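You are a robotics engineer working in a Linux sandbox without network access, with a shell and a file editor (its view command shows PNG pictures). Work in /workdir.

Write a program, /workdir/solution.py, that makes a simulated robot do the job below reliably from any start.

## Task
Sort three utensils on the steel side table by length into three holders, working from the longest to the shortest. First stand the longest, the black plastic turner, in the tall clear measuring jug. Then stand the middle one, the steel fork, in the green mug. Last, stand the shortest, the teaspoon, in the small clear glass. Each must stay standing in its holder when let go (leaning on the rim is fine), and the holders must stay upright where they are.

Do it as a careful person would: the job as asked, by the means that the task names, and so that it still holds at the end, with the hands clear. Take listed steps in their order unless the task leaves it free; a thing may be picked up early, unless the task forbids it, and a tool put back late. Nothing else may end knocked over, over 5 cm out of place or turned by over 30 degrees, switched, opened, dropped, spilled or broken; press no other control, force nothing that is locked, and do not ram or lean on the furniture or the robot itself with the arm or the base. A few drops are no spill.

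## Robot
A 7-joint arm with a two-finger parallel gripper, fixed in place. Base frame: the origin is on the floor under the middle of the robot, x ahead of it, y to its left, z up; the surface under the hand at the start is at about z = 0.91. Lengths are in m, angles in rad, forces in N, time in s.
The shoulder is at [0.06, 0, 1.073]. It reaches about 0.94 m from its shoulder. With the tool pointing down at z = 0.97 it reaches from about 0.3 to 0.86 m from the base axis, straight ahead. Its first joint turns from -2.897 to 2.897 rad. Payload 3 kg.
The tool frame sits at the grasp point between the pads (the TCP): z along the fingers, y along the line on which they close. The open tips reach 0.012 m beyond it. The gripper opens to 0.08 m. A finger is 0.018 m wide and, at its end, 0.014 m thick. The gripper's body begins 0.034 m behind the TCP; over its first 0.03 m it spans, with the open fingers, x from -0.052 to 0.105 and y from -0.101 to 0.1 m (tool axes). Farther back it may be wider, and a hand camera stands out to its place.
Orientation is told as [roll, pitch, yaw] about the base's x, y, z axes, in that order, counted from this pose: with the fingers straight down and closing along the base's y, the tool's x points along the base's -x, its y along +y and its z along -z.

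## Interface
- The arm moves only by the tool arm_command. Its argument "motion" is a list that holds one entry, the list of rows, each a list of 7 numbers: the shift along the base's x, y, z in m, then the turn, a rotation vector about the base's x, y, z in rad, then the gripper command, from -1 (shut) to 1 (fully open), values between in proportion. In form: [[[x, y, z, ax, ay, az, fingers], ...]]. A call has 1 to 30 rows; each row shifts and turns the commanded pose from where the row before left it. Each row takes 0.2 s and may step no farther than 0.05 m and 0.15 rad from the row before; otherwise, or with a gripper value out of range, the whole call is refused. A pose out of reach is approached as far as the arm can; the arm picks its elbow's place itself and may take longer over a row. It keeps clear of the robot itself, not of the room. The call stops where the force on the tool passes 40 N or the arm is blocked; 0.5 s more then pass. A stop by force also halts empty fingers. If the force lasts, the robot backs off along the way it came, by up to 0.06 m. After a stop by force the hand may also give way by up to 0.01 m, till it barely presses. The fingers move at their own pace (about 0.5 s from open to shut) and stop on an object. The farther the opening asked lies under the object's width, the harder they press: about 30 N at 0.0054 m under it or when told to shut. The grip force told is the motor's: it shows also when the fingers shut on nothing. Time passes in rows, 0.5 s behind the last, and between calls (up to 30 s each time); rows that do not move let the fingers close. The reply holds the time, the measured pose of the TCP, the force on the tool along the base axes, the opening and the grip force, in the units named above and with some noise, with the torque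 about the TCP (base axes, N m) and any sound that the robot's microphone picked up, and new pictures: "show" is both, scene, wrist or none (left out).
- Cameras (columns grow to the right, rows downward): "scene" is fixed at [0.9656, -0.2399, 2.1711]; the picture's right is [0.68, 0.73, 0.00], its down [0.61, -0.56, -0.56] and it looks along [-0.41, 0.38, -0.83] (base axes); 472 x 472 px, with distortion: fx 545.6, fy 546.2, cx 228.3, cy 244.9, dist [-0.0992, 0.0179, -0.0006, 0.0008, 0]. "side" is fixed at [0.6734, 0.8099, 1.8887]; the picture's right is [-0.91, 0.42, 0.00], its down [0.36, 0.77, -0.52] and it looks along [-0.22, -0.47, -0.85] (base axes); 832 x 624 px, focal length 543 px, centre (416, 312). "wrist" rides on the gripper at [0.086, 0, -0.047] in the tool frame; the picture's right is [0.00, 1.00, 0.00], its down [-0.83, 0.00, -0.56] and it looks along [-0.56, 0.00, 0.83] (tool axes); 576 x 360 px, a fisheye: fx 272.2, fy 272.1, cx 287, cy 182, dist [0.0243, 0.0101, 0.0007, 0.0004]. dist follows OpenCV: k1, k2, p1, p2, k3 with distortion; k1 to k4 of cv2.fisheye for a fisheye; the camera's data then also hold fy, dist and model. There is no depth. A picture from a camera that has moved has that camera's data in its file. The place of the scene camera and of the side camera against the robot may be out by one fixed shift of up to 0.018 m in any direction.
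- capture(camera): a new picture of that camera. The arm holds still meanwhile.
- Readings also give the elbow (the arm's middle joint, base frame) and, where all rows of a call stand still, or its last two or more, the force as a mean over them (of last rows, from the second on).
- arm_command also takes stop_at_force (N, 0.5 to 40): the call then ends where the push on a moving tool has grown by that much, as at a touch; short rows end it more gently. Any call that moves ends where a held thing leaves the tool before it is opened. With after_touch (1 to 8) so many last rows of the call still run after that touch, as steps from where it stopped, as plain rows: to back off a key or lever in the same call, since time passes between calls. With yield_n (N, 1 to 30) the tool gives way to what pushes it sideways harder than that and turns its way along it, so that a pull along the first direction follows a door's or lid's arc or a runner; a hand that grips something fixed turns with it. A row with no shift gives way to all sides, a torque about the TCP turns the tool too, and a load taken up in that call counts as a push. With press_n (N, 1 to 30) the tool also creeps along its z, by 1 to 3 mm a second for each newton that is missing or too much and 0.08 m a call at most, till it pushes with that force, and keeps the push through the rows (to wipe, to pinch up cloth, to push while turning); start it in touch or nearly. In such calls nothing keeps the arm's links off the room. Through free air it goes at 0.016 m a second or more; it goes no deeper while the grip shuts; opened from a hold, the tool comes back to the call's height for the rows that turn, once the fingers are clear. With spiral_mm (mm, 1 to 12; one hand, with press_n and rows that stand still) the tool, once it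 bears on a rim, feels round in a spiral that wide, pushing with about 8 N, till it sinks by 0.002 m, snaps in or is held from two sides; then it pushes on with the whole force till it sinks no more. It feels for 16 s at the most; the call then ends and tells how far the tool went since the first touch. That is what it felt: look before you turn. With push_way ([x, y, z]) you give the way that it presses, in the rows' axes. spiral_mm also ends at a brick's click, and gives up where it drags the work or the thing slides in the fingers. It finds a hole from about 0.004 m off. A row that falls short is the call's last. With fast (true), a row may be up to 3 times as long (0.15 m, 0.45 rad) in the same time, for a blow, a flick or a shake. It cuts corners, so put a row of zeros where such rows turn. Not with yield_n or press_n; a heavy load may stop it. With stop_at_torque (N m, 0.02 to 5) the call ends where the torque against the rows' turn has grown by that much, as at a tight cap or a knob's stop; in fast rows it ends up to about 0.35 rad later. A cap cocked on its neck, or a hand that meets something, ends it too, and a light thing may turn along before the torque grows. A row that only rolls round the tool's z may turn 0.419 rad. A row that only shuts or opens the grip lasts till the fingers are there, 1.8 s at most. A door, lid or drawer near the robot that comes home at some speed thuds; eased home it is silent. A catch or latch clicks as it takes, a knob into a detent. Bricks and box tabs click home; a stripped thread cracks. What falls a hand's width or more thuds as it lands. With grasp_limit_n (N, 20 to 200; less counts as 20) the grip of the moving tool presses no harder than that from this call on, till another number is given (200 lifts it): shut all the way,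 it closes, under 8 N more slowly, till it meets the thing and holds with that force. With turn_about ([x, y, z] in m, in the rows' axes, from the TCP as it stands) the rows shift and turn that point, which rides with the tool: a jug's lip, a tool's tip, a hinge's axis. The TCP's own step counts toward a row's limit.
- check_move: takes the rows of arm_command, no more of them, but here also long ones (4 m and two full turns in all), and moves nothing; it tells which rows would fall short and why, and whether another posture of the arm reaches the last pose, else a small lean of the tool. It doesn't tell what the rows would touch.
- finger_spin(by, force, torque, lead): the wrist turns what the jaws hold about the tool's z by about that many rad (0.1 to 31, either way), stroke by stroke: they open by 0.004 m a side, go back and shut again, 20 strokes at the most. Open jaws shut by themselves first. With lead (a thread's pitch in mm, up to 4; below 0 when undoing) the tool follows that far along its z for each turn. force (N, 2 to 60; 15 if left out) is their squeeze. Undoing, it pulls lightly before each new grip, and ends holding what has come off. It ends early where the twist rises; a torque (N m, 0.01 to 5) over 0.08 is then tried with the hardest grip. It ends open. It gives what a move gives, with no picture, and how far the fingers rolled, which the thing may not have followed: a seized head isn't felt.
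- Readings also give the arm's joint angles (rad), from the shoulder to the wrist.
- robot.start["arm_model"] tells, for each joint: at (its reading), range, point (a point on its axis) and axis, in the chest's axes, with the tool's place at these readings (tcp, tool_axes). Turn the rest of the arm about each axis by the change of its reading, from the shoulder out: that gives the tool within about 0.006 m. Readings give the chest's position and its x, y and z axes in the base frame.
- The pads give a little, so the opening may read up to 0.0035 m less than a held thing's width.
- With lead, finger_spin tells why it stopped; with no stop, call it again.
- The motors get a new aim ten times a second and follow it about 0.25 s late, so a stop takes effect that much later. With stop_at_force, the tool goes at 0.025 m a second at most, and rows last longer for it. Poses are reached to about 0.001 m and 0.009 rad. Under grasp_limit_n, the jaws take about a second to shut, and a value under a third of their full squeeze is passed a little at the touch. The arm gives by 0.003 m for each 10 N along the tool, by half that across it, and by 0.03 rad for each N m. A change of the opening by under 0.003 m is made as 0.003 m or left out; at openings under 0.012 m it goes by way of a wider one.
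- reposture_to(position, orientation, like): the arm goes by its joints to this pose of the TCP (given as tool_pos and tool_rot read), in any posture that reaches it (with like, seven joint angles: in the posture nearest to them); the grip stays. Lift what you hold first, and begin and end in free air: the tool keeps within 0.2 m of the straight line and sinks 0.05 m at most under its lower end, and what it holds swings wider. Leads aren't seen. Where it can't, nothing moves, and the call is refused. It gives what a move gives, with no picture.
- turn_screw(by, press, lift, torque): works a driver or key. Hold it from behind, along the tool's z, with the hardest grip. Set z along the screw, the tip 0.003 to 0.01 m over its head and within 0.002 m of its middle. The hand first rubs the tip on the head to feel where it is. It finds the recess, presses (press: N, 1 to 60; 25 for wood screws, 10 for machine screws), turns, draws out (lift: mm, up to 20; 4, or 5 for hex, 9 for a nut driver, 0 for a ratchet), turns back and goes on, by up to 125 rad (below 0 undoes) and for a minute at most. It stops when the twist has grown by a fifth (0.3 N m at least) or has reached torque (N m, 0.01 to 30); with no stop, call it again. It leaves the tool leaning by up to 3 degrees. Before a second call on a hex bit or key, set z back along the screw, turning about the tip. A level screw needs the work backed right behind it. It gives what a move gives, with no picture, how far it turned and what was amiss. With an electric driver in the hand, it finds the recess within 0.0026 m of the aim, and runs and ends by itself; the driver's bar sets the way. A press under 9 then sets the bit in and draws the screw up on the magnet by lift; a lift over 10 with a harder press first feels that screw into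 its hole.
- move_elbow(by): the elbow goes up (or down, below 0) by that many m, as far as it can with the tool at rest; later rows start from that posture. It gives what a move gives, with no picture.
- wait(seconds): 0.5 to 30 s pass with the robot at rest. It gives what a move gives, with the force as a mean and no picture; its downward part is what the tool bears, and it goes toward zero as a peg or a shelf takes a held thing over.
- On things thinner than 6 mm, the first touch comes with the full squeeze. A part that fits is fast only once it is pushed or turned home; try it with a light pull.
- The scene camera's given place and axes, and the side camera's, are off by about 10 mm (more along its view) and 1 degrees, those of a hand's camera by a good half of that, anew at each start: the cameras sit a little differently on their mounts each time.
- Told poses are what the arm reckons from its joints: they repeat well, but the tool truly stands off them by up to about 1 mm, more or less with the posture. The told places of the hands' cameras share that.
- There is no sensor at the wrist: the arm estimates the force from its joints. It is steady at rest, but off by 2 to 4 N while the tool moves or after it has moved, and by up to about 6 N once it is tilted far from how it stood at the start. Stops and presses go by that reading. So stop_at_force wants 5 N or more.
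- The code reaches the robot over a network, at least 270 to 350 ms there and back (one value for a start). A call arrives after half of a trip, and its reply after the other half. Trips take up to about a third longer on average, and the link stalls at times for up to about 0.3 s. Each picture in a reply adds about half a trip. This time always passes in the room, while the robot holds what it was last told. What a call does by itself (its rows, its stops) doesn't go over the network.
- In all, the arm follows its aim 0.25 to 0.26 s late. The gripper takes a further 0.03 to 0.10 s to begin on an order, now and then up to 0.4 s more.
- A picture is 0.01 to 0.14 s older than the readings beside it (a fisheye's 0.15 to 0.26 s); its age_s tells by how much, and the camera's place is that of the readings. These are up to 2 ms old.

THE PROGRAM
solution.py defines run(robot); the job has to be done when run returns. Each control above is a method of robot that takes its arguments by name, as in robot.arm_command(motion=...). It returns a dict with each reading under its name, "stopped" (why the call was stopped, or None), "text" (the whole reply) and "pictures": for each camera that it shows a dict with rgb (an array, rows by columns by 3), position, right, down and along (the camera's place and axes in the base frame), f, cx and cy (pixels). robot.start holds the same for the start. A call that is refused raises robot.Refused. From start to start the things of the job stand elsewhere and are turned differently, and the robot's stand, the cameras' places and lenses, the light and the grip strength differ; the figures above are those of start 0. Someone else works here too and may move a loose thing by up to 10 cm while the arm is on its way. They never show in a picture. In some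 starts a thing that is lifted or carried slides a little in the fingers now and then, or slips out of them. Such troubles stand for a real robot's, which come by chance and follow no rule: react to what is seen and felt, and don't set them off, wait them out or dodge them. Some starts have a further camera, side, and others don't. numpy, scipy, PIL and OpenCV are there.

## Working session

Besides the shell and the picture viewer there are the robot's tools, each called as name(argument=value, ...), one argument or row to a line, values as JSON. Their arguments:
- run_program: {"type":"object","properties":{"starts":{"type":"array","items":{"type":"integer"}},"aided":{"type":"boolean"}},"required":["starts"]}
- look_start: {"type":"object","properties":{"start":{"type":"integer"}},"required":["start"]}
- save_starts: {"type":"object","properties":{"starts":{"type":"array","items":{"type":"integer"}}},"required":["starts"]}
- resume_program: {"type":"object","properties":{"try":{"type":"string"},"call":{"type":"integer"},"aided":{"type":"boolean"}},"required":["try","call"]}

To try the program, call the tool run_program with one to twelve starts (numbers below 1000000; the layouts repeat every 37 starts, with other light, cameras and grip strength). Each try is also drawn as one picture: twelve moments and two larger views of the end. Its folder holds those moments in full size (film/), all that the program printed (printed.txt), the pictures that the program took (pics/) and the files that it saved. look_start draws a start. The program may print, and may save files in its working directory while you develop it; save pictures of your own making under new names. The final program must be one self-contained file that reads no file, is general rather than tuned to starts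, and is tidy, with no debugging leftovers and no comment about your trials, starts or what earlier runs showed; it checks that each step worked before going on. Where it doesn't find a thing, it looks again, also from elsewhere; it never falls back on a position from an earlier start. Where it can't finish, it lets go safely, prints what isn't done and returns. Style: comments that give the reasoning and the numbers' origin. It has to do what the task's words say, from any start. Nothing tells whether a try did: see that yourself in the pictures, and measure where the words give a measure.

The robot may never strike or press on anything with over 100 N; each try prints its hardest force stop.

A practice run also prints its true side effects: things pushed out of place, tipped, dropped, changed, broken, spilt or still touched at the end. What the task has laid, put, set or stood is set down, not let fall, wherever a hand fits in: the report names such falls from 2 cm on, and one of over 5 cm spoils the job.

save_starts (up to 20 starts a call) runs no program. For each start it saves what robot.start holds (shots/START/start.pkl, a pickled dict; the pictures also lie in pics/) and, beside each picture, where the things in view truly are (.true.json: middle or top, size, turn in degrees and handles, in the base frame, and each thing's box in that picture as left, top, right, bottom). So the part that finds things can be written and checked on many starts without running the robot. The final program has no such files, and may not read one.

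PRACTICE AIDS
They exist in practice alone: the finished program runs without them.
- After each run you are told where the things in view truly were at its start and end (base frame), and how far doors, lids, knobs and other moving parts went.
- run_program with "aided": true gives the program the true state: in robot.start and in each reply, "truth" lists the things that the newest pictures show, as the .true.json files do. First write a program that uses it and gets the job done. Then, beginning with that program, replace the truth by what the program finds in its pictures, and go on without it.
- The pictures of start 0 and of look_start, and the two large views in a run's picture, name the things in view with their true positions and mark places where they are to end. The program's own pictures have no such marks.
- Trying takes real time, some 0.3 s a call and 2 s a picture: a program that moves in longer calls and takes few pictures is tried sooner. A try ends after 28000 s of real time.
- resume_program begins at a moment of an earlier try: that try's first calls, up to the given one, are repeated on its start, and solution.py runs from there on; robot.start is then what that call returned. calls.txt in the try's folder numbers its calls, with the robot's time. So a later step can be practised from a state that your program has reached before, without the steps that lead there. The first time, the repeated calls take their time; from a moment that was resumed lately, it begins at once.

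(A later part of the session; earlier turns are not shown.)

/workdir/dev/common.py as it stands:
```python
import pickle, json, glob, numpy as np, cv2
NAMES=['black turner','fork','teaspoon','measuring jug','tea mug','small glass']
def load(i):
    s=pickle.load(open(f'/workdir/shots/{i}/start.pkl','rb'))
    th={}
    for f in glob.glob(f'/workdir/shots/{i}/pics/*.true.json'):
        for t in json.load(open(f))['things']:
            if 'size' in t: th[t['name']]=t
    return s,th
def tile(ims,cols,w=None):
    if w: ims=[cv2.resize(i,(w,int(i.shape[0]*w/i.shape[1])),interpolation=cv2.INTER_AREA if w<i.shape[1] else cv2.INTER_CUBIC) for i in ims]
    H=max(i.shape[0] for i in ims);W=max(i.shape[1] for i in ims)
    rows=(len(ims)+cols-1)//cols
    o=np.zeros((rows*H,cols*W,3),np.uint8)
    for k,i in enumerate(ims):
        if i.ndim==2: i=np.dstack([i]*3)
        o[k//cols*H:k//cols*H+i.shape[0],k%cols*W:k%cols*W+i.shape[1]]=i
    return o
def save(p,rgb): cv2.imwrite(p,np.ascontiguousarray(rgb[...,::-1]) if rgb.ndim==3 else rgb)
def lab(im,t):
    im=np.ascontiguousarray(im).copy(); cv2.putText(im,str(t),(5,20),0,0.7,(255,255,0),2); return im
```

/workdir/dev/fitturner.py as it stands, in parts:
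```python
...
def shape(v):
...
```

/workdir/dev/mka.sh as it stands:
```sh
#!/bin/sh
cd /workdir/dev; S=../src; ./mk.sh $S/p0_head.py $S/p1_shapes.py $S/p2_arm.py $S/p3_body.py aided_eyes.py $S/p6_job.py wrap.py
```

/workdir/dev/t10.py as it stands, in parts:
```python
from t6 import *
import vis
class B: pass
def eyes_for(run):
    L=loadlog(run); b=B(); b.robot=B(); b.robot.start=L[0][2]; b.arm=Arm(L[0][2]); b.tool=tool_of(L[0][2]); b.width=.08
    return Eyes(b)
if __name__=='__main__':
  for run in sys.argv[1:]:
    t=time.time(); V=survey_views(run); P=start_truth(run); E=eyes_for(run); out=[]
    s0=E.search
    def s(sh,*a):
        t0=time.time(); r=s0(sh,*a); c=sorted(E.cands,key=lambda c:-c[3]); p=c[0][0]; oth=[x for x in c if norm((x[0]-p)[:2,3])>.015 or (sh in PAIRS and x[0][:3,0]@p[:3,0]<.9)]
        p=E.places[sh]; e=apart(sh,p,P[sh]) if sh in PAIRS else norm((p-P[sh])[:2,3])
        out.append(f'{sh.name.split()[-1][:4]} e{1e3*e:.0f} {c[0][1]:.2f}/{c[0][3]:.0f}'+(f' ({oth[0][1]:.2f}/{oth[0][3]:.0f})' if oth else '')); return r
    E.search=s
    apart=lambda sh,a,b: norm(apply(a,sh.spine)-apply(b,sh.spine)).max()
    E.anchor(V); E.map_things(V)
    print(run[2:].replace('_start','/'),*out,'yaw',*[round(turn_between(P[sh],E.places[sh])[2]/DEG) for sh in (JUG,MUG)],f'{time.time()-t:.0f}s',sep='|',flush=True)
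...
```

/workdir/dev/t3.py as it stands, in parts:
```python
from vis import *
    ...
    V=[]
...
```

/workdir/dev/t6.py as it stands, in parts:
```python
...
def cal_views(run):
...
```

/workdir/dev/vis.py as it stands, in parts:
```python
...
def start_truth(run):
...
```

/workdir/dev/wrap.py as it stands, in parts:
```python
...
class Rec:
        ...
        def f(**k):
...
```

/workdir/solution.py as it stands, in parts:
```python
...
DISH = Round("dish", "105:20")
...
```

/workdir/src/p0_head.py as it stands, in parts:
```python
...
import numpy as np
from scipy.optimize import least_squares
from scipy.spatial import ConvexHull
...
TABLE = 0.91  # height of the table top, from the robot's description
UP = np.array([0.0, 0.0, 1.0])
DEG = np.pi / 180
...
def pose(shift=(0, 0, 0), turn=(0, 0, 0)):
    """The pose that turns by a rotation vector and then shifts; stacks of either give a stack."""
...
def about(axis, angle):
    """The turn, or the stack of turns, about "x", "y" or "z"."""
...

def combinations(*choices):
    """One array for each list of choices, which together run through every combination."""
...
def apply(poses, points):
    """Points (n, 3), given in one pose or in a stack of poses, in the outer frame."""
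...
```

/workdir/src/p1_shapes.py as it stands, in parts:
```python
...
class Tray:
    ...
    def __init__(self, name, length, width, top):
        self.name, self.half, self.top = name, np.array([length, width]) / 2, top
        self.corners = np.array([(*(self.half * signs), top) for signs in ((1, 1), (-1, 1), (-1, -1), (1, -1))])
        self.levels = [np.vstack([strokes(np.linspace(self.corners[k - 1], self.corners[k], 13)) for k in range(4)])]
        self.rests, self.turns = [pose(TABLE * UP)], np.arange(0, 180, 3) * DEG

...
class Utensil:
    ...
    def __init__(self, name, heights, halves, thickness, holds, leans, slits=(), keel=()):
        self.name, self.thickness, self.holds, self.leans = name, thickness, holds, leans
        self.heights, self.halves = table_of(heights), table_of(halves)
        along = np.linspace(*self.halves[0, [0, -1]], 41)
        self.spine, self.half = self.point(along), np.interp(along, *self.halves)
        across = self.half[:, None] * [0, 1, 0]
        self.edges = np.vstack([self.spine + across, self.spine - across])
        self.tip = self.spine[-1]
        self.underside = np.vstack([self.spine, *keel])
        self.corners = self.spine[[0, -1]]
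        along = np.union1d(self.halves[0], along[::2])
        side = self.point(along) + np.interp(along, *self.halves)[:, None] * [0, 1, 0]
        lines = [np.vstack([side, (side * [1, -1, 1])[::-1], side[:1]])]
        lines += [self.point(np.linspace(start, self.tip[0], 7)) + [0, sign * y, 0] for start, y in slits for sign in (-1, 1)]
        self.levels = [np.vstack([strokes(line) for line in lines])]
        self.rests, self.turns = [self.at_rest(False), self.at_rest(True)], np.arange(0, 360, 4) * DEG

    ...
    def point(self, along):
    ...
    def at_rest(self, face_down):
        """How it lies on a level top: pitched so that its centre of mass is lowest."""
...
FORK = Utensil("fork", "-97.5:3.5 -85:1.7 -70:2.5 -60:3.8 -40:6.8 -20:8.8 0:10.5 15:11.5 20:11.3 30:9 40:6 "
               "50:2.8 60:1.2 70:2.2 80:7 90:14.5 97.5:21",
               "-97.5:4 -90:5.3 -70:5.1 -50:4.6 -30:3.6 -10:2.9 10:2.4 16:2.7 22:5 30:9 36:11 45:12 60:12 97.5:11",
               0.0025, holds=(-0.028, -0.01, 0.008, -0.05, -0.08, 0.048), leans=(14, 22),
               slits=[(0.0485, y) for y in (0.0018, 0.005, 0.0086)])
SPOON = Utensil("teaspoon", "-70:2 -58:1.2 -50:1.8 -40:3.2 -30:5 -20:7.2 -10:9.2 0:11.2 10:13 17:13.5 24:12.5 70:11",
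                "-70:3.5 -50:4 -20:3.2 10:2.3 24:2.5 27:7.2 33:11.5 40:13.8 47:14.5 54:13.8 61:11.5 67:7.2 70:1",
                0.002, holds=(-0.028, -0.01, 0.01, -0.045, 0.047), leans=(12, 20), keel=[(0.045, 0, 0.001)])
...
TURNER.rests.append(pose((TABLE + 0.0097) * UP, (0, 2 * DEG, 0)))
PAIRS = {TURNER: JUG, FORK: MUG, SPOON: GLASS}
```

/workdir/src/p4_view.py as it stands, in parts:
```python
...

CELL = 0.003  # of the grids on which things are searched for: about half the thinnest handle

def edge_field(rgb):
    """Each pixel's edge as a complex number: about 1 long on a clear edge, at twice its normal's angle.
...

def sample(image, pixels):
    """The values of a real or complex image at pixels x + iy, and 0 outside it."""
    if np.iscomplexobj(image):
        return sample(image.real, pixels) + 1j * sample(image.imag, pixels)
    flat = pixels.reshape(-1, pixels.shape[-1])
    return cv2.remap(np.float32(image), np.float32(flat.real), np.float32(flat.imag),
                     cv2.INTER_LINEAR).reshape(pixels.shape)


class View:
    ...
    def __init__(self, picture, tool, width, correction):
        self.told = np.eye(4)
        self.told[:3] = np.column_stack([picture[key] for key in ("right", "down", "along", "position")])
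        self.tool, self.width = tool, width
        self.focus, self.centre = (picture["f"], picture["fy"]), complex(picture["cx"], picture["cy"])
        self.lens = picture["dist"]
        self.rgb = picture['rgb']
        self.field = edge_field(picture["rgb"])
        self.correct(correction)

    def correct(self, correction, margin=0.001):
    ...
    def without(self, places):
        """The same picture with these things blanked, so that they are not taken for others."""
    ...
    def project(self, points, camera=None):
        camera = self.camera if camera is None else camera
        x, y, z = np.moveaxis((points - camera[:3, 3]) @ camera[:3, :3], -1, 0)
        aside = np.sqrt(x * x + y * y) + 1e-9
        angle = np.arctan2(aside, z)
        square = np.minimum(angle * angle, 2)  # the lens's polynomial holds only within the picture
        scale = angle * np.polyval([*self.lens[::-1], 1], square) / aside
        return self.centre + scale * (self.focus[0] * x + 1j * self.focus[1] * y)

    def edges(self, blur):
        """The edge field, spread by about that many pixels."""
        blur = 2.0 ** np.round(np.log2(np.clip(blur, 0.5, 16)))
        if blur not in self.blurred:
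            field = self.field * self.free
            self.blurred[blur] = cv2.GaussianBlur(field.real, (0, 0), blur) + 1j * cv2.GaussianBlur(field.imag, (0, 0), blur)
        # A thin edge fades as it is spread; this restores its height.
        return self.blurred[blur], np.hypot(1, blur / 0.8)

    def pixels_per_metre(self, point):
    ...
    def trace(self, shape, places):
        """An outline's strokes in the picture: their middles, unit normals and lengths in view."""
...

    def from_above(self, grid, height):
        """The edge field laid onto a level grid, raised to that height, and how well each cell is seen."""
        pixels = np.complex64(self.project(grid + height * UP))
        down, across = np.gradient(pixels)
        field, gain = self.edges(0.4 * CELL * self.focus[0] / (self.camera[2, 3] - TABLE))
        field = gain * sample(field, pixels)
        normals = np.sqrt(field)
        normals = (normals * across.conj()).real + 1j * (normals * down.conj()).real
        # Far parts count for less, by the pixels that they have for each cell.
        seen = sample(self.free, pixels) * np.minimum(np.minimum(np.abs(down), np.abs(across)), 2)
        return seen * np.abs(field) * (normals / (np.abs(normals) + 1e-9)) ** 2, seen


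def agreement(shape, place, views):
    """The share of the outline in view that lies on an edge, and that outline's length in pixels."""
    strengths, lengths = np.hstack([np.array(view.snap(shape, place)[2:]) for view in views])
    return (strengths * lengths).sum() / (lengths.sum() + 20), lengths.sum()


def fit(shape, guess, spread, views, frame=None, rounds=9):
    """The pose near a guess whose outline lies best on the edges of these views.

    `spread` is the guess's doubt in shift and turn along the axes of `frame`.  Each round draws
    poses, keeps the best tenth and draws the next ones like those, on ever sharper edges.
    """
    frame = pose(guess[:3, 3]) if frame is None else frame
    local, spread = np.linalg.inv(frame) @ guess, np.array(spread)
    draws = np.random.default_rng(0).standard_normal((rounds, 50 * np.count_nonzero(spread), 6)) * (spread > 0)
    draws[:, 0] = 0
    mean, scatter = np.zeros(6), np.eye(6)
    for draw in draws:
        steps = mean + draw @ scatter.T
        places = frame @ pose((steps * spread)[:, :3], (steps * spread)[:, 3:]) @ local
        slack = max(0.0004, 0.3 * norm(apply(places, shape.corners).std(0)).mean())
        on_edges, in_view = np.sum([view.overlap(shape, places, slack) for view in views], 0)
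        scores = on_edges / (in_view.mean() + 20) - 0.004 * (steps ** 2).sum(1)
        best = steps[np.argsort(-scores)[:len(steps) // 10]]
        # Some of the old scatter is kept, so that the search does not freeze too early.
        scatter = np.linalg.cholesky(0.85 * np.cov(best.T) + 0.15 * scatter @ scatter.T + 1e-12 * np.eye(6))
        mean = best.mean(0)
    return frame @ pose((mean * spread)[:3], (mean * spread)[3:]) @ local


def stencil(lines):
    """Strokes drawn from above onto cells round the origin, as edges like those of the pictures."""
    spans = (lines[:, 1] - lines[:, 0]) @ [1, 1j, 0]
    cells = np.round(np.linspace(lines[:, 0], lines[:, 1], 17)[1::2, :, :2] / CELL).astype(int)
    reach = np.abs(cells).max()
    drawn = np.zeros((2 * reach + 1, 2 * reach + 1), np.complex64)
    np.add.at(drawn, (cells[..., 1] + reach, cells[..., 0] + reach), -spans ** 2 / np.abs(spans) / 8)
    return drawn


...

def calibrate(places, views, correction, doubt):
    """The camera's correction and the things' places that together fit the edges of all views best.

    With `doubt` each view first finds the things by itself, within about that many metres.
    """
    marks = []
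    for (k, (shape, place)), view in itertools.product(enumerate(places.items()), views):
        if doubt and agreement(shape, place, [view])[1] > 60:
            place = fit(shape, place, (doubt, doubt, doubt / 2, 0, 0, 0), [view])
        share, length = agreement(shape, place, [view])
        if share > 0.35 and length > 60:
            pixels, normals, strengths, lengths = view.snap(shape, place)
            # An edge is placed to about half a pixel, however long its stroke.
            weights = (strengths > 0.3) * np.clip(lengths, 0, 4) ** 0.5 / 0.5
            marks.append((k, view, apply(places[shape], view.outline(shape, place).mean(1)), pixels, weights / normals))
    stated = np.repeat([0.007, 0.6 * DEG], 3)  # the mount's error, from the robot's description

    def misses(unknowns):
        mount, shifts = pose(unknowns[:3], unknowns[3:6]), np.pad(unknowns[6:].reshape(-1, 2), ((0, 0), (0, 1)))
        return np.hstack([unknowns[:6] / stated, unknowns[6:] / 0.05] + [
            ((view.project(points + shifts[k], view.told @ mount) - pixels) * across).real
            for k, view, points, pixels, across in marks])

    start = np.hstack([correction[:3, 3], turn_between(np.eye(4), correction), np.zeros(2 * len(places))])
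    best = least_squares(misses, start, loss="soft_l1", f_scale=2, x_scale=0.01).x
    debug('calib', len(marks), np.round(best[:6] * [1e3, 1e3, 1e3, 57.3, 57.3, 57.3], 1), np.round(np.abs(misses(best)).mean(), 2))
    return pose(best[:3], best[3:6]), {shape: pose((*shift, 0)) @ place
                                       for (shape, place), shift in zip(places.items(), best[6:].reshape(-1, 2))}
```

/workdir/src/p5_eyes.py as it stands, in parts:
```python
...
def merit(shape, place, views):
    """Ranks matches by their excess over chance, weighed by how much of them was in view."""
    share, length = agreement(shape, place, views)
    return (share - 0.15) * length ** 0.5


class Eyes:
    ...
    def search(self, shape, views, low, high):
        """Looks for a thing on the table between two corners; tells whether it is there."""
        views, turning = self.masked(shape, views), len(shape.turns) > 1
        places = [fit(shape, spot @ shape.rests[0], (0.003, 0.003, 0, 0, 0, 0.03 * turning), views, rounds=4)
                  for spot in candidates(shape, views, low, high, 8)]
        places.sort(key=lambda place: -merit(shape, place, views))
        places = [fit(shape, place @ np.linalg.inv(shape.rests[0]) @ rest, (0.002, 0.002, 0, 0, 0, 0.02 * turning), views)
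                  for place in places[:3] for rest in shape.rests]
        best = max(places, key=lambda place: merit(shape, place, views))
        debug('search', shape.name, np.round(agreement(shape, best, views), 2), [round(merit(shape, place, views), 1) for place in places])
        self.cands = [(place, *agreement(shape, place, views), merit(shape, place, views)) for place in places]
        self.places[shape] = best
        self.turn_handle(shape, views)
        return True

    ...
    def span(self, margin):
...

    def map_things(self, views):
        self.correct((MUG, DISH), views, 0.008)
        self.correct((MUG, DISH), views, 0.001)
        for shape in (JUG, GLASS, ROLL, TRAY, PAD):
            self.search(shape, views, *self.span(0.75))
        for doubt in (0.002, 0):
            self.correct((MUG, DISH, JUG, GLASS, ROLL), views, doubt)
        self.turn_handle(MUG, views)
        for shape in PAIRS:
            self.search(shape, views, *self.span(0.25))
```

```bash
cd /workdir/dev; cat o1.txt o2.txt
```

```text
9/2|jug e1 0.54/22 (0.31/7)|glas e2 0.49/11 (0.25/3)|roll e5 0.71/23 (0.32/7)|tray e1 0.53/14 (0.44/10)|pad e0 0.46/11 (0.25/1)|turn e1 0.83/26 (0.42/10)|fork e1 0.42/16 (0.33/11)|teas e1 0.44/9 (0.32/6)|yaw|4|-2|107s
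9/4|jug e1 0.56/22 (0.27/6)|glas e1 0.63/18 (0.22/2)|roll e72 0.67/21 (0.23/3)|tray e2 0.56/17 (0.48/13)|pad e4 0.45/10 (0.16/0)|turn e3 0.84/29 (0.41/11)|fork e4 0.36/13 (0.43/12)|teas e1 0.49/12 (0.50/10)|yaw|-2|1|98s
9/5|jug e2 0.54/21 (0.31/7)|glas e3 0.61/19 (0.24/2)|roll e3 0.74/22 (0.19/2)|tray e4 0.53/13 (0.36/8)|pad e5 0.42/9 (0.23/1)|turn e2 0.84/26 (0.42/10)|fork e5 0.43/15 (0.38/14)|teas e199 0.43/9 (0.45/9)|yaw|-2|0|114s
9/7|jug e1 0.55/25 (0.33/8)|glas e1 0.65/18 (0.21/2)|roll e25 0.74/26 (0.23/2)|tray e2 0.57/14 (0.46/10)|pad e2 0.44/11 (0.26/2)|turn e1 0.83/22 (0.42/9)|fork e221 0.39/11 (0.38/10)|teas e456 0.39/8 (0.41/8)|yaw|-3|0|109s
9/10|jug e1 0.54/20 (0.26/4)|glas e1 0.60/18 (0.20/2)|roll e87 0.66/18 (0.14/-0)|tray e3 0.56/15 (0.48/12)|pad e2 0.45/12 (0.19/1)|turn e2 0.85/25 (0.46/11)|fork e764 0.45/10 (0.37/10)|teas e516 0.44/8 (0.31/5)|yaw|-3|0|86s
6/0|jug e2 0.55/24 (0.31/7)|glas e2 0.57/15 (0.20/1)|roll e79 0.74/22 (0.36/4)|tray e2 0.62/13 (0.63/11)|pad e2 0.42/9 (0.25/1)|turn e2 0.81/19 (0.50/10)|fork e377 0.47/12 (0.45/12)|teas e452 0.34/6 (0.33/6)|yaw|-2|-1|83s
6/1|jug e3 0.51/20 (0.35/6)|glas e4 0.59/14 (0.22/2)|roll e107 0.70/15 (0.31/3)|tray e1 0.64/13 (0.52/10)|pad e0 0.46/9 (0.21/1)|turn e3 0.81/18 (0.52/10)|fork e446 0.46/13 (0.42/12)|teas e315 0.58/10 (0.52/10)|yaw|-4|0|83s
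6/3|jug e3 0.54/20 (0.38/7)|glas e3 0.57/15 (0.20/1)|roll e87 0.72/15 (0.20/2)|tray e2 0.64/14 (0.45/10)|pad e4 0.42/10 (0.24/1)|turn e4 0.81/19 (0.50/10)|fork e230 0.46/12 (0.46/12)|teas e810 0.45/9 (0.43/8)|yaw|2|-1|89s
6/5|jug e2 0.52/18 (0.34/7)|glas e4 0.62/16 (0.36/3)|roll e3 0.69/16 (0.23/2)|tray e4 0.54/11 (0.48/7)|pad e3 0.43/9 (0.24/2)|turn e3 0.84/21 (0.51/11)|fork e842 0.41/12 (0.40/12)|teas e501 0.46/10 (0.45/9)|yaw|-2|0|102s
6/8|jug e2 0.48/14 (0.36/8)|glas e1 0.61/17 (0.23/2)|roll e32 0.75/18 (0.17/1)|tray e1 0.61/15 (0.40/9)|pad e0 0.42/10 (0.31/3)|turn e2 0.85/25 (0.43/10)|fork e808 0.47/12 (0.49/11)|teas e1 0.50/11 (0.45/7)|yaw|-2|-1|95s
6/12|jug e2 0.44/14 (0.35/7)|glas e2 0.52/11 (0.25/2)|roll e100 0.67/15 (0.22/2)|tray e2 0.60/16 (0.51/12)|pad e1 0.41/10 (0.19/1)|turn e2 0.82/23 (0.43/9)|fork e309 0.43/11 (0.39/11)|teas e660 0.42/8 (0.43/8)|yaw|4|-1|85s
```

```bash
cd /workdir/dev; kill -- -$(cat /tmp/bash_jobs.1000/7b1b379430e8/pid); cat > t11.py <<'E'
from t6 import *
ims=[]
for run in sys.argv[1:]:
    V,P=cal_views(run); x,y=np.meshgrid(np.arange(.1,1.1,.002),np.arange(-.35,.95,.002)); g=np.dstack([x,y,0*x+TABLE+.007])
    A=B=W=E=0
    for v in V:
        q=np.complex64(v.project(g)); d,a=np.gradient(q); w=sample(v.free,q)*np.minimum(abs(d),abs(a))**2
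        grey=np.uint8(v.rgb.mean(2)); med=cv2.medianBlur(grey,21); dev=abs(np.log(cv2.GaussianBlur(np.float32(grey),(0,0),.6)+20)-np.log(med+20.))
        A=A+w*sample(np.float32(grey),q); B=B+w*sample(dev/(dev+.06),q); W=W+w; E=E+w*sample(abs(v.field),q)
    W=W+1e-3
    ims+= [np.uint8(A/W),np.uint8(np.clip(B/W*300,0,255)),np.uint8(np.clip(E/W*300,0,255))]
save('a.png',tile(ims,3))
E
python t11.py 009_start7 009_start10
```

```text
(no output)
```

View /workdir/dev/a.png

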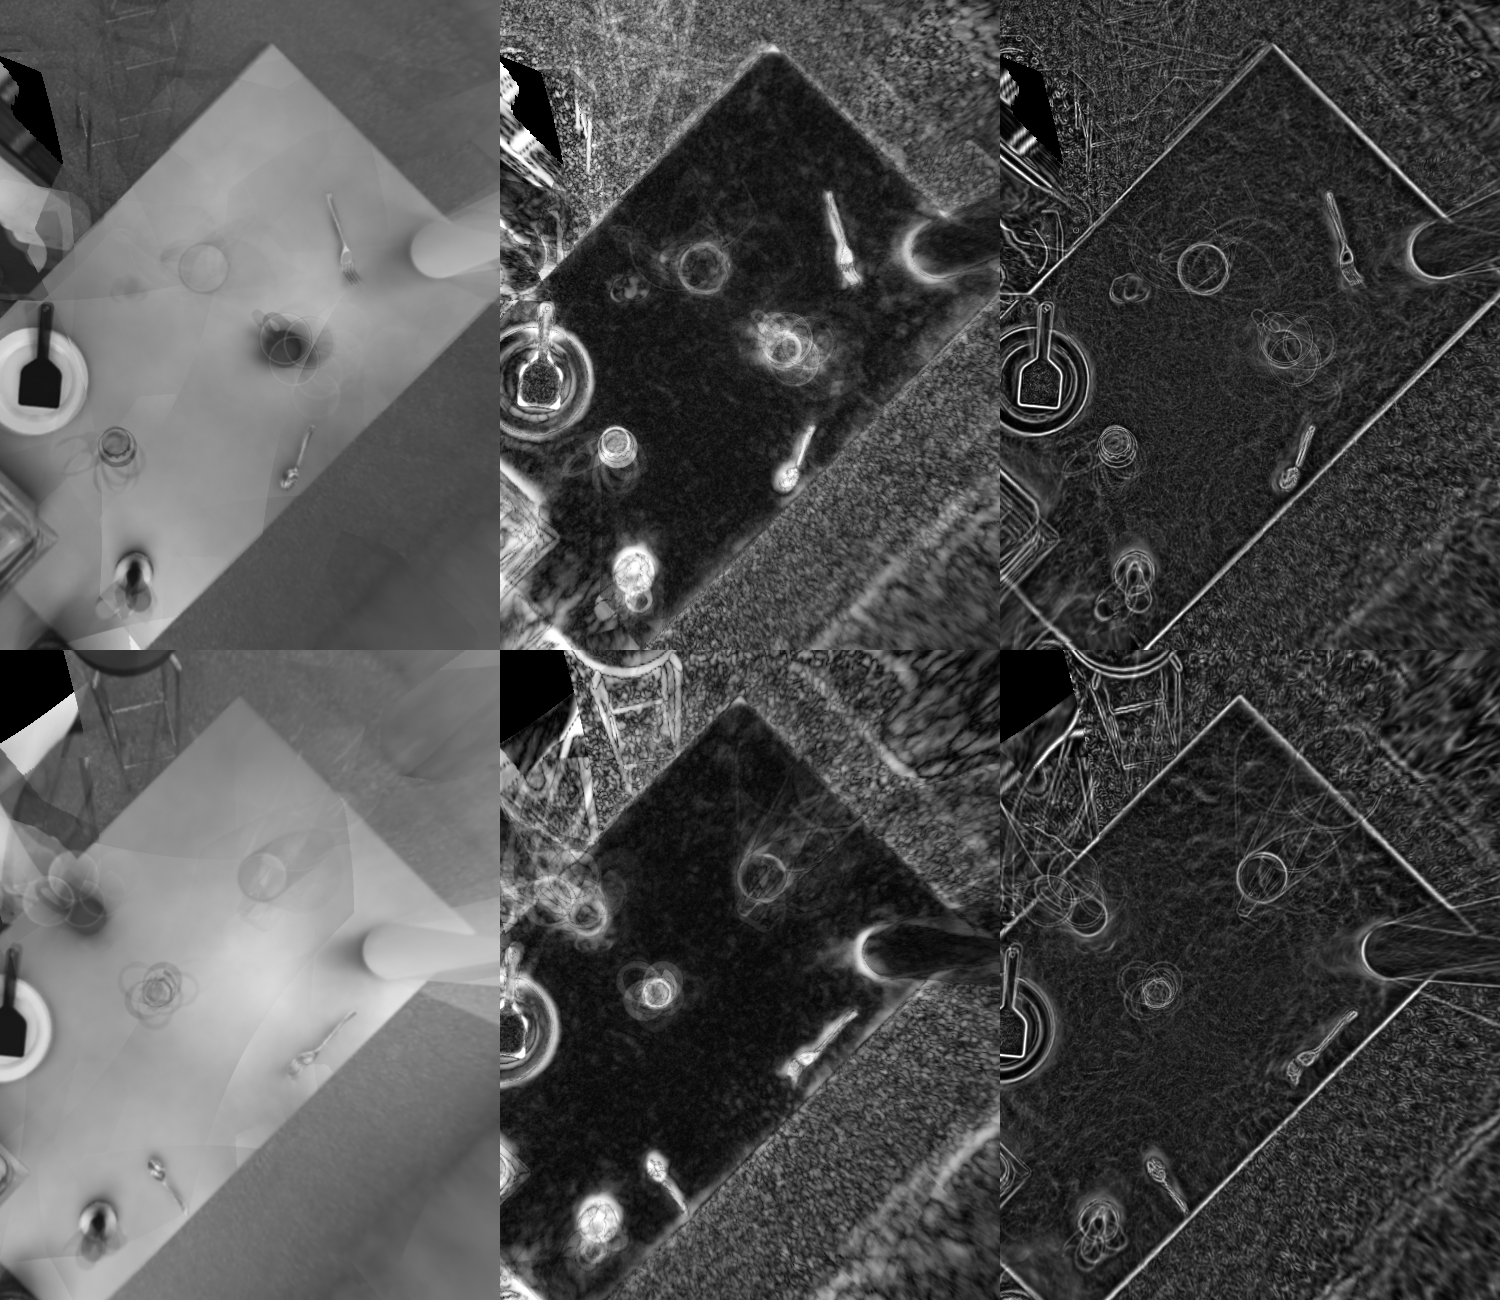

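```bash
cd /workdir/dev; export OMP_NUM_THREADS=1; python -m cProfile -s tottime t10.py 009_start10 | head -24 | cut -c1-150
```

```text
9/10|jug e1 0.54/20 (0.26/4)|glas e1 0.60/18 (0.20/2)|roll e87 0.66/18 (0.14/-0)|tray e3 0.56/15 (0.48/12)|pad e2 0.45/12 (0.19/1)|turn e2 0.85/25 (0.
         3127460 function calls (3092303 primitive calls) in 92.637 seconds

   Ordered by: internal time

   ncalls  tottime  percall  cumtime  percall filename:lineno(function)
      740   44.884    0.061   44.884    0.061 {filter2D}
    16439   10.552    0.001   13.151    0.001 p4_view:78(project)
    27636    7.263    0.000    7.263    0.000 {remap}
       10    4.887    0.489   64.404    6.440 p4_view:176(candidates)
      128    4.227    0.033   12.253    0.096 p4_view:123(from_above)
    11176    3.076    0.000    3.137    0.000 p0_head:51(apply)
     9084    1.713    0.000   15.492    0.002 p4_view:102(trace)
    16439    1.684    0.000    2.030    0.000 _polynomial_impl.py:711(polyval)
    25857    1.559    0.000    1.602    0.000 numeric.py:98(zeros_like)
36848/18424    1.469    0.000    8.924    0.000 p4_view:25(sample)
     2048    1.009    0.000    1.079    0.001 _function_base_impl.py:994(gradient)
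     7082    0.836    0.000   22.266    0.003 p4_view:109(overlap)
    50158    0.463    0.000    0.463    0.000 {method 'reduce' of 'numpy.ufunc' objects}
     7210    0.404    0.000    0.991    0.000 p4_view:87(edges)
     9697    0.373    0.000    0.645    0.000 _linalg.py:557(inv)
    11745    0.302    0.000    0.522    0.000 function_base.py:26(linspace)
    47428    0.296    0.000    0.424    0.000 numeric.py:1420(normalize_axis_tuple)
      334    0.295    0.001    0.295    0.001 {GaussianBlur}
```

```bash
cd /workdir/src; python - <<'E'
s=open('p4_view.py').read()
s=s.replace("CELL = 0.003  # of the grids on which things are searched for: about half the thinnest handle","CELL = 0.004  # of the grids on which things are searched for: under the thinnest handle's width")
s=s.replace('''def sample(image, pixels):
    """The values of a real or complex image at pixels x + iy, and 0 outside it."""
    if np.iscomplexobj(image):
        return sample(image.real, pixels) + 1j * sample(image.imag, pixels)
    flat = pixels.reshape(-1, pixels.shape[-1])
    return cv2.remap(np.float32(image), np.float32(flat.real), np.float32(flat.imag),
                     cv2.INTER_LINEAR).reshape(pixels.shape)
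''','''def glint_field(rgb, size):
    """From 0 to 1, how far each pixel is from the median of so many around it.

    Polished steel mirrors the room and so stands out all over, while the table, its shading and
    even its straight edge all follow their median.
    """
    grey = np.uint8(rgb.mean(2))
    median = cv2.medianBlur(grey, int(np.clip(size, 15, 151)) | 1)
    departure = np.abs(np.log((cv2.GaussianBlur(np.float32(grey), (0, 0), 0.6) + 20) / (np.float32(median) + 20)))
    return departure / (departure + 0.06)  # 6 % is well over the cameras' grain


def layers(values):
    """Complex numbers as the pairs of real ones that OpenCV works on."""
    return np.ascontiguousarray(values, np.complex64)[..., None].view(np.float32)


def sample(image, pixels):
    """The values of a real or complex image at pixels x + iy, and 0 outside it."""
    where = layers(pixels.reshape(-1, pixels.shape[-1]))
    if np.iscomplexobj(image):
        return cv2.remap(layers(image), where, None, cv2.INTER_LINEAR).view(np.complex64).reshape(pixels.shape)
    return cv2.remap(image, where, None, cv2.INTER_LINEAR).reshape(pixels.shape)
''')
s=s.replace('''        self.field = edge_field(picture["rgb"])
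''','''        self.field = edge_field(picture["rgb"])
        self.glints = glint_field(picture["rgb"], 0.05 * self.focus[0] / (self.told[2, 3] - TABLE))  # twice a head's width
''')
s=s.replace('''            field = self.field * self.free
            self.blurred[blur] = cv2.GaussianBlur(field.real, (0, 0), blur) + 1j * cv2.GaussianBlur(field.imag, (0, 0), blur)
''','''            self.blurred[blur] = cv2.GaussianBlur(layers(self.field * self.free), (0, 0), blur).view(np.complex64)[..., 0]
''')
s=s.replace('''        x, y, z = np.moveaxis((points - camera[:3, 3]) @ camera[:3, :3], -1, 0)
        aside = np.sqrt(x * x + y * y) + 1e-9
        angle = np.arctan2(aside, z)
        square = np.minimum(angle * angle, 2)  # the lens's polynomial holds only within the picture
        scale = angle * np.polyval([*self.lens[::-1], 1], square) / aside
        return self.centre + scale * (self.focus[0] * x + 1j * self.focus[1] * y)
''','''        x, y, z = camera[:3, :3].T @ (points.reshape(-1, 3) - camera[:3, 3]).T
        aside = np.sqrt(x * x + y * y) + 1e-9
        angle = np.arctan2(aside, z)
        square = np.minimum(angle * angle, 2)  # the lens's polynomial holds only within the picture
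        k1, k2, k3, k4 = self.lens
        scale = angle / aside * (1 + square * (k1 + square * (k2 + square * (k3 + square * k4))))
        return (self.centre + self.focus[0] * scale * x + 1j * (self.focus[1] * scale * y)).reshape(points.shape[:-1])
''')
a=s.index('    def from_above'); b=s.index('def agreement')
s=s[:a]+'''    def spread_out(self, grid):
        """A level grid's pixels, their steps along its x and y, and how well each cell is seen."""
        pixels = np.complex64(self.project(grid))
        along_y, along_x = np.gradient(pixels)
        # Far parts count for less, by the pixels that they have for each cell.
        return pixels, along_x, along_y, sample(self.free, pixels) * np.minimum(np.minimum(abs(along_x), abs(along_y)), 3)

    def edges_on(self, grid):
        pixels, along_x, along_y, seen = self.spread_out(grid)
        field, gain = self.edges(0.4 * CELL * self.focus[0] / (self.camera[2, 3] - TABLE))
        normals = np.sqrt(sample(field, pixels))
        turned = (normals * along_x.conj()).real + 1j * (normals * along_y.conj()).real
        return seen * float(gain) * (abs(normals) * turned / (abs(turned) + 1e-9)) ** 2, seen

    def glints_on(self, grid):
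        pixels, _, _, seen = self.spread_out(grid)
        return seen * sample(self.glints, pixels), seen


'''+s[b:]
a=s.index('def stencil'); b=s.index('def calibrate')
s=s[:a]+'''def correlate(spectrum, points, weights):
    """For each cell of a field, the weighted sum of its values at these points round the cell."""
    stencil = np.zeros(spectrum.shape, np.complex64)
    np.add.at(stencil, tuple(np.round(points[..., 1::-1].reshape(-1, 2) / CELL).astype(int).T), weights.ravel())
    return fft.ifft2(spectrum * fft.fft2(stencil).conj()).real


def edge_scores(shape, views, grid, slack):
    """How well the outline matches at each turn and cell; the views may disagree by `slack` metres."""
    scores, weights, size = 0, 0, 2 * round(slack / CELL) + 1
    for group in [[view] for view in views] if slack else [views]:
        part = np.zeros((len(shape.turns), *grid.shape[:2]), np.float32)
        for lines in shape.levels:
            lines = apply(shape.rests[0], lines)
            field, seen = np.sum([view.edges_on(grid + lines[..., 2].mean() * UP) for view in group], 0)
            spectrum, weights = fft.fft2(field), weights + seen.real
            for score, turn in zip(part, shape.turns):
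                starts, ends = apply(about("z", turn), lines).swapaxes(0, 1)
                spans = (ends - starts) @ [1, 1j, 0]
                score += correlate(spectrum, np.linspace(starts, ends, 15)[1::2], np.tile(-spans ** 2 / abs(spans), 7))
        scores += np.array([cv2.blur(cv2.dilate(score, np.ones((size, size))), (size, size)) for score in part])
    # Halfway between a sum and a mean over the views: a match gains by being seen often.
    return scores / np.sqrt(cv2.blur(weights / weights.max(), (15, 15)) + 0.2)


def glint_scores(shape, views, grid):
    """How much more it glints on the utensil than beside it, at each turn and cell."""
    field, seen = np.sum([view.glints_on(grid + (TABLE + 0.008) * UP) for view in views], 0)
    spectrum = fft.fft2((field + 0.1) / (seen + 0.4))  # what is unseen glints a little
    points, weights = shape.patch
    return np.array([correlate(spectrum, apply(about("z", turn), points), weights) for turn in shape.turns])


def candidates(shape, views, low, high, count, slack=0):
    """The best few spots for a thing between two corners, from a search over all cells and turns."""
    x, y = np.meshgrid(*(start + CELL * np.arange(fft.next_fast_len(round((end - start) / CELL)))
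                         for start, end in zip(low, high)))
    grid = np.dstack([x, y, np.zeros_like(x)])
    scores = glint_scores(shape, views, grid) if shape in STEEL else edge_scores(shape, views, grid, slack)
    spots = []
    for _ in range(count):
        turn, row, column = np.unravel_index(scores.argmax(), scores.shape)
        spots.append(pose(grid[row, column], shape.turns[turn] * UP))
        # The next one must lie 24 mm off, or be turned by 30 degrees.
        alike = np.cos(np.subtract(shape.turns, shape.turns[turn])) > np.cos(30 * DEG)
        scores[alike, max(row - 6, 0):row + 7, max(column - 6, 0):column + 7] = -np.inf
    return spots


def contrast(shape, place, views):
    """How much more it glints on a utensil at this place than beside it."""
    points, weights = shape.patch
    glints = seen = 0
    for view in views:
        pixels = view.project(apply(place, points))
        part = sample(view.free, pixels) * view.pixels_per_metre(place[:3, 3]) * CELL
        glints, seen = glints + part * sample(view.glints, pixels), seen + part
    return weights @ ((glints + 0.1) / (seen + 0.4))


'''+s[b:]
s=s.replace('''    frame = pose(guess[:3, 3]) if frame is None else frame
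''','''    views = [view for view in views if view.trace(shape, guess[None])[2].sum() > 20]
    if not views:
        return guess
    frame = pose(guess[:3, 3]) if frame is None else frame
''')
open('p4_view.py','w').write(s)
s=open('p0_head.py').read().replace('from scipy.optimize','from scipy import fft\nfrom scipy.optimize'); open('p0_head.py','w').write(s)
s=open('p1_shapes.py').read()
s=s.replace('''        self.rests, self.turns = [self.at_rest(False)''','''        # Points on it and in a band 6 to 16 mm off it, with weights that sum to 1 and to -1.
        x, y = combinations(np.arange(-0.12, 0.12, 0.003), np.arange(-0.06, 0.061, 0.002))
        off = np.maximum(np.abs(y) - np.interp(x, *self.halves), np.abs(x) - self.tip[0])
        on, beside = off < 0, (off > 0.006) & (off < 0.016)
        self.patch = (self.point(x) + np.outer(y, [0, 1, 0]))[on | beside], (on / on.sum() - beside / beside.sum())[on | beside]
        self.rests, self.turns = [self.at_rest(False)''')
s=s.replace('PAIRS = {','STEEL = (FORK, SPOON)\nPAIRS = {')
s=s.replace("np.arange(0, 180, 3) * DEG","np.arange(0, 180, 4) * DEG").replace("np.arange(0, 360, 4) * DEG","np.arange(0, 360, 5) * DEG")
open('p1_shapes.py','w').write(s)
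s=open('p5_eyes.py').read()
s=s.replace('''    return (share - 0.15) * length ** 0.5
''','''    if shape in STEEL:
        share = (share + 2 * contrast(shape, place, views)) / 2
    return (share - 0.15) * length ** 0.5
''')
s=s.replace("for spot in candidates(shape, views, low, high, 8)]","for spot in candidates(shape, views, low, high, 5)]").replace("places[:3]","places[:2]")
s=s.replace("merit(shape, place, views)) for place in places]\n        self.places","merit(shape, place, views), contrast(shape, place, views) if shape in STEEL else 0) for place in places]\n        self.places")
s=s.replace("self.search(shape, views, *self.span(0.75))","self.search(shape, views, shoulder - (0.3, 1), shoulder + 1.05)").replace("    def map_things(self, views):\n","    def map_things(self, views):\n        shoulder = self.body.arm.shoulder[:2]\n")
open('p5_eyes.py','w').write(s)
E
cd ../dev; python - <<'E'
s=open('t10.py').read()
s=s.replace("""        out.append(f'{sh.name.split()[-1][:4]} e{1e3*e:.0f} {c[0][1]:.2f}/{c[0][3]:.0f}'+(f' ({oth[0][1]:.2f}/{oth[0][3]:.0f})' if oth else '')); return r""",
"""        f=lambda c: f'{100*c[1]:.0f}'+(f',{100*c[4]:.0f}' if c[4] else '')+f'/{c[3]:.0f}'
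        out.append(f'{sh.name.split()[-1][:2]} e{1e3*e:.0f} {f(c[0])}'+(f'({f(oth[0])})' if oth else '')); return r""")
open('t10.py','w').write(s)
E
export OMP_NUM_THREADS=1; (timeout 500 python t10.py 009_start{2,4,5,7,10,14,15,18} > o1.txt 2>&1 & timeout 500 python t10.py 006_start{0,1,3,5,8,12,15,18} > o2.txt 2>&1; wait); cat o1.txt o2.txt
```

```text
9/2|ju e1 54/22(31/7)|gl e2 49/11(24/2)|ro e5 71/23(33/8)|tr e1 53/14(44/10)|pa e0 46/11(25/2)|tu e1 84/26(42/10)|fo e1 42,43/29(32,30/19)|te e1 44,44/17(18,30/9)|yaw|4|-2|19s
9/4|ju e1 56/22(27/6)|gl e1 63/18(19/1)|ro e72 67/21(19/1)|tr e2 56/17(48/13)|pa e4 45/10(20/1)|tu e3 84/29(41/11)|fo e4 36,42/27(26,36/19)|te e1 49,51/21(22,36/11)|yaw|-2|1|19s
9/5|ju e2 54/21(31/7)|gl e3 61/19(18/1)|ro e3 74/22(11/-1)|tr e4 53/13(30/6)|pa e5 42/9(21/1)|tu e2 84/26(42/10)|fo e8 40,35/22(30,31/18)|te e10 32,30/9(8,28/6)|yaw|-2|0|20s
9/7|ju e1 55/25(33/8)|gl e1 65/18(21/2)|ro e25 74/26(25/3)|tr e2 57/14(46/11)|pa e2 44/11(27/2)|tu e1 83/22(41/8)|fo e4 32,35/19(34,29/11)|te e2 45,32/13(17,25/6)|yaw|-3|0|17s
9/10|ju e1 54/20(25/4)|gl e1 60/18(21/2)|ro e87 66/18(11/-2)|tr e3 56/15(44/11)|pa e2 45/12(22/1)|tu e2 85/25(46/11)|fo e879 40,29/12(41,30/12)|te e17 28,34/10(44,24/9)|yaw|-3|0|16s
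9/14|ju e2 52/18(26/5)|gl e1 62/19(18/1)|ro e91 67/20(23/3)|tr e2 51/12(41/9)|pa e1 47/9(22/1)|tu e2 84/23(41/9)|fo e2 35,38/19(23,29/13)|te e3 46,38/16(31,31/11)|yaw|2|0|17s
9/15|ju e1 59/23(27/5)|gl e0 58/15(19/1)|ro e22 71/23(23/4)|tr e6 58/20|pa e9 45/11(26/2)|tu e1 84/31(33/8)|fo e1 39,44/29(28,31/17)|te e1 49,45/20(14,31/8)|yaw|1|0|20s
9/18|ju e2 59/20(34/7)|gl e2 51/11(22/2)|ro e133 77/22(18/1)|tr e1 57/15(48/11)|pa e2 50/13(26/2)|tu e1 83/25(41/9)|fo e3 33,41/24(27,31/17)|te e3 45,26/9(13,27/6)|yaw|4|0|15s
6/0|ju e2 55/24(31/7)|gl e2 57/15(20/1)|ro e79 74/22(36/4)|tr e2 62/13(35/7)|pa e2 42/9(22/1)|tu e2 81/19(42/7)|fo e3 33,31/12(38,28/11)|te e473 38,26/6(24,27/5)|yaw|-2|-1|14s
6/1|ju e3 51/20(36/6)|gl e4 59/14(22/2)|ro e107 70/15(31/3)|tr e1 64/13(45/8)|pa e0 46/9(20/1)|tu e3 81/19(51/10)|fo e2 27,38/17(29,25/11)|te e4 34,35/8(11,29/5)|yaw|-4|0|14s
6/3|ju e3 54/20(38/7)|gl e3 57/15(20/1)|ro e87 71/15(32/4)|tr e2 64/14(31/6)|pa e4 42/10(25/1)|tu e4 81/19(41/7)|fo e749 37,28/11(38,25/10)|te e6 46,29/11(43,28/10)|yaw|2|-1|16s
6/5|ju e2 52/18(34/7)|gl e4 62/16(36/3)|ro e3 69/16(23/2)|tr e3 54/11(39/7)|pa e3 43/9(24/2)|tu e3 84/21(44/9)|fo e9 33,34/17(36,33/10)|te e9 32,28/8(38,26/5)|yaw|-2|0|14s
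6/8|ju e2 48/14(36/8)|gl e1 61/17(25/2)|ro e32 75/18(17/1)|tr e1 61/15(40/9)|pa e0 42/10(31/3)|tu e2 84/25(43/10)|fo e382 26,33/15(30,31/11)|te e323 45,31/9(14,32/6)|yaw|-2|-1|15s
6/12|ju e2 44/14(35/7)|gl e2 52/11(25/2)|ro e100 67/15(14/-0)|tr e2 60/15(47/11)|pa e1 41/10(19/1)|tu e2 82/23(47/11)|fo e3 31,33/14(36,35/12)|te e642 33,29/6(30,23/4)|yaw|4|-1|13s
6/15|ju e1 58/25(31/5)|gl e1 55/12(23/2)|ro e21 66/15(20/1)|tr e6 57/12|pa e8 47/8(21/2)|tu e2 79/20(35/6)|fo e6 35,39/19(32,35/17)|te e2 49,46/18(15,33/8)|yaw|-2|0|15s
6/18|ju e2 58/24(35/6)|gl e1 48/9(26/2)|ro e133 73/16(34/4)|tr e2 66/14(32/6)|pa e2 49/11(25/1)|tu e2 82/19(41/7)|fo e1 37,39/23(34,28/16)|te e17 37,27/8(6,30/5)|yaw|4|0|15s
```

```bash
cd /workdir/dev; cat > t12.py <<'E'
from t6 import *
import vis
ims=[]
for run in sys.argv[1:]:
    V,P=cal_views(run); Tr=start_truth(run)
    W=[v.without({s:p for s,p in P.items() if s not in STEEL and s is not DISH}) for v in V]
    x,y=np.meshgrid(np.arange(-.1,1.2,.003),np.arange(-.6,1.1,.003)); g=np.dstack([x,y,0*x+TABLE+.008])
    f,s=np.sum([v.glints_on(g) for v in W],0); m=(f+.1)/(s+.4)
    im=np.dstack([np.uint8(np.clip(m*330,0,255))]*3)
    for sh,c in ((FORK,(255,0,0)),(SPOON,(0,255,0))):
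        q=(P[sh][:2,3]-[-.1,-.6])/.003; cv2.circle(im,tuple(np.int32(q).tolist()),38,c,1)
    ims.append(lab(im,run))
save('a.png',tile(ims,4))
E
python t12.py 009_start{5,10,18,15} 006_start{0,3,8,12}
```

```text
(no output)
```

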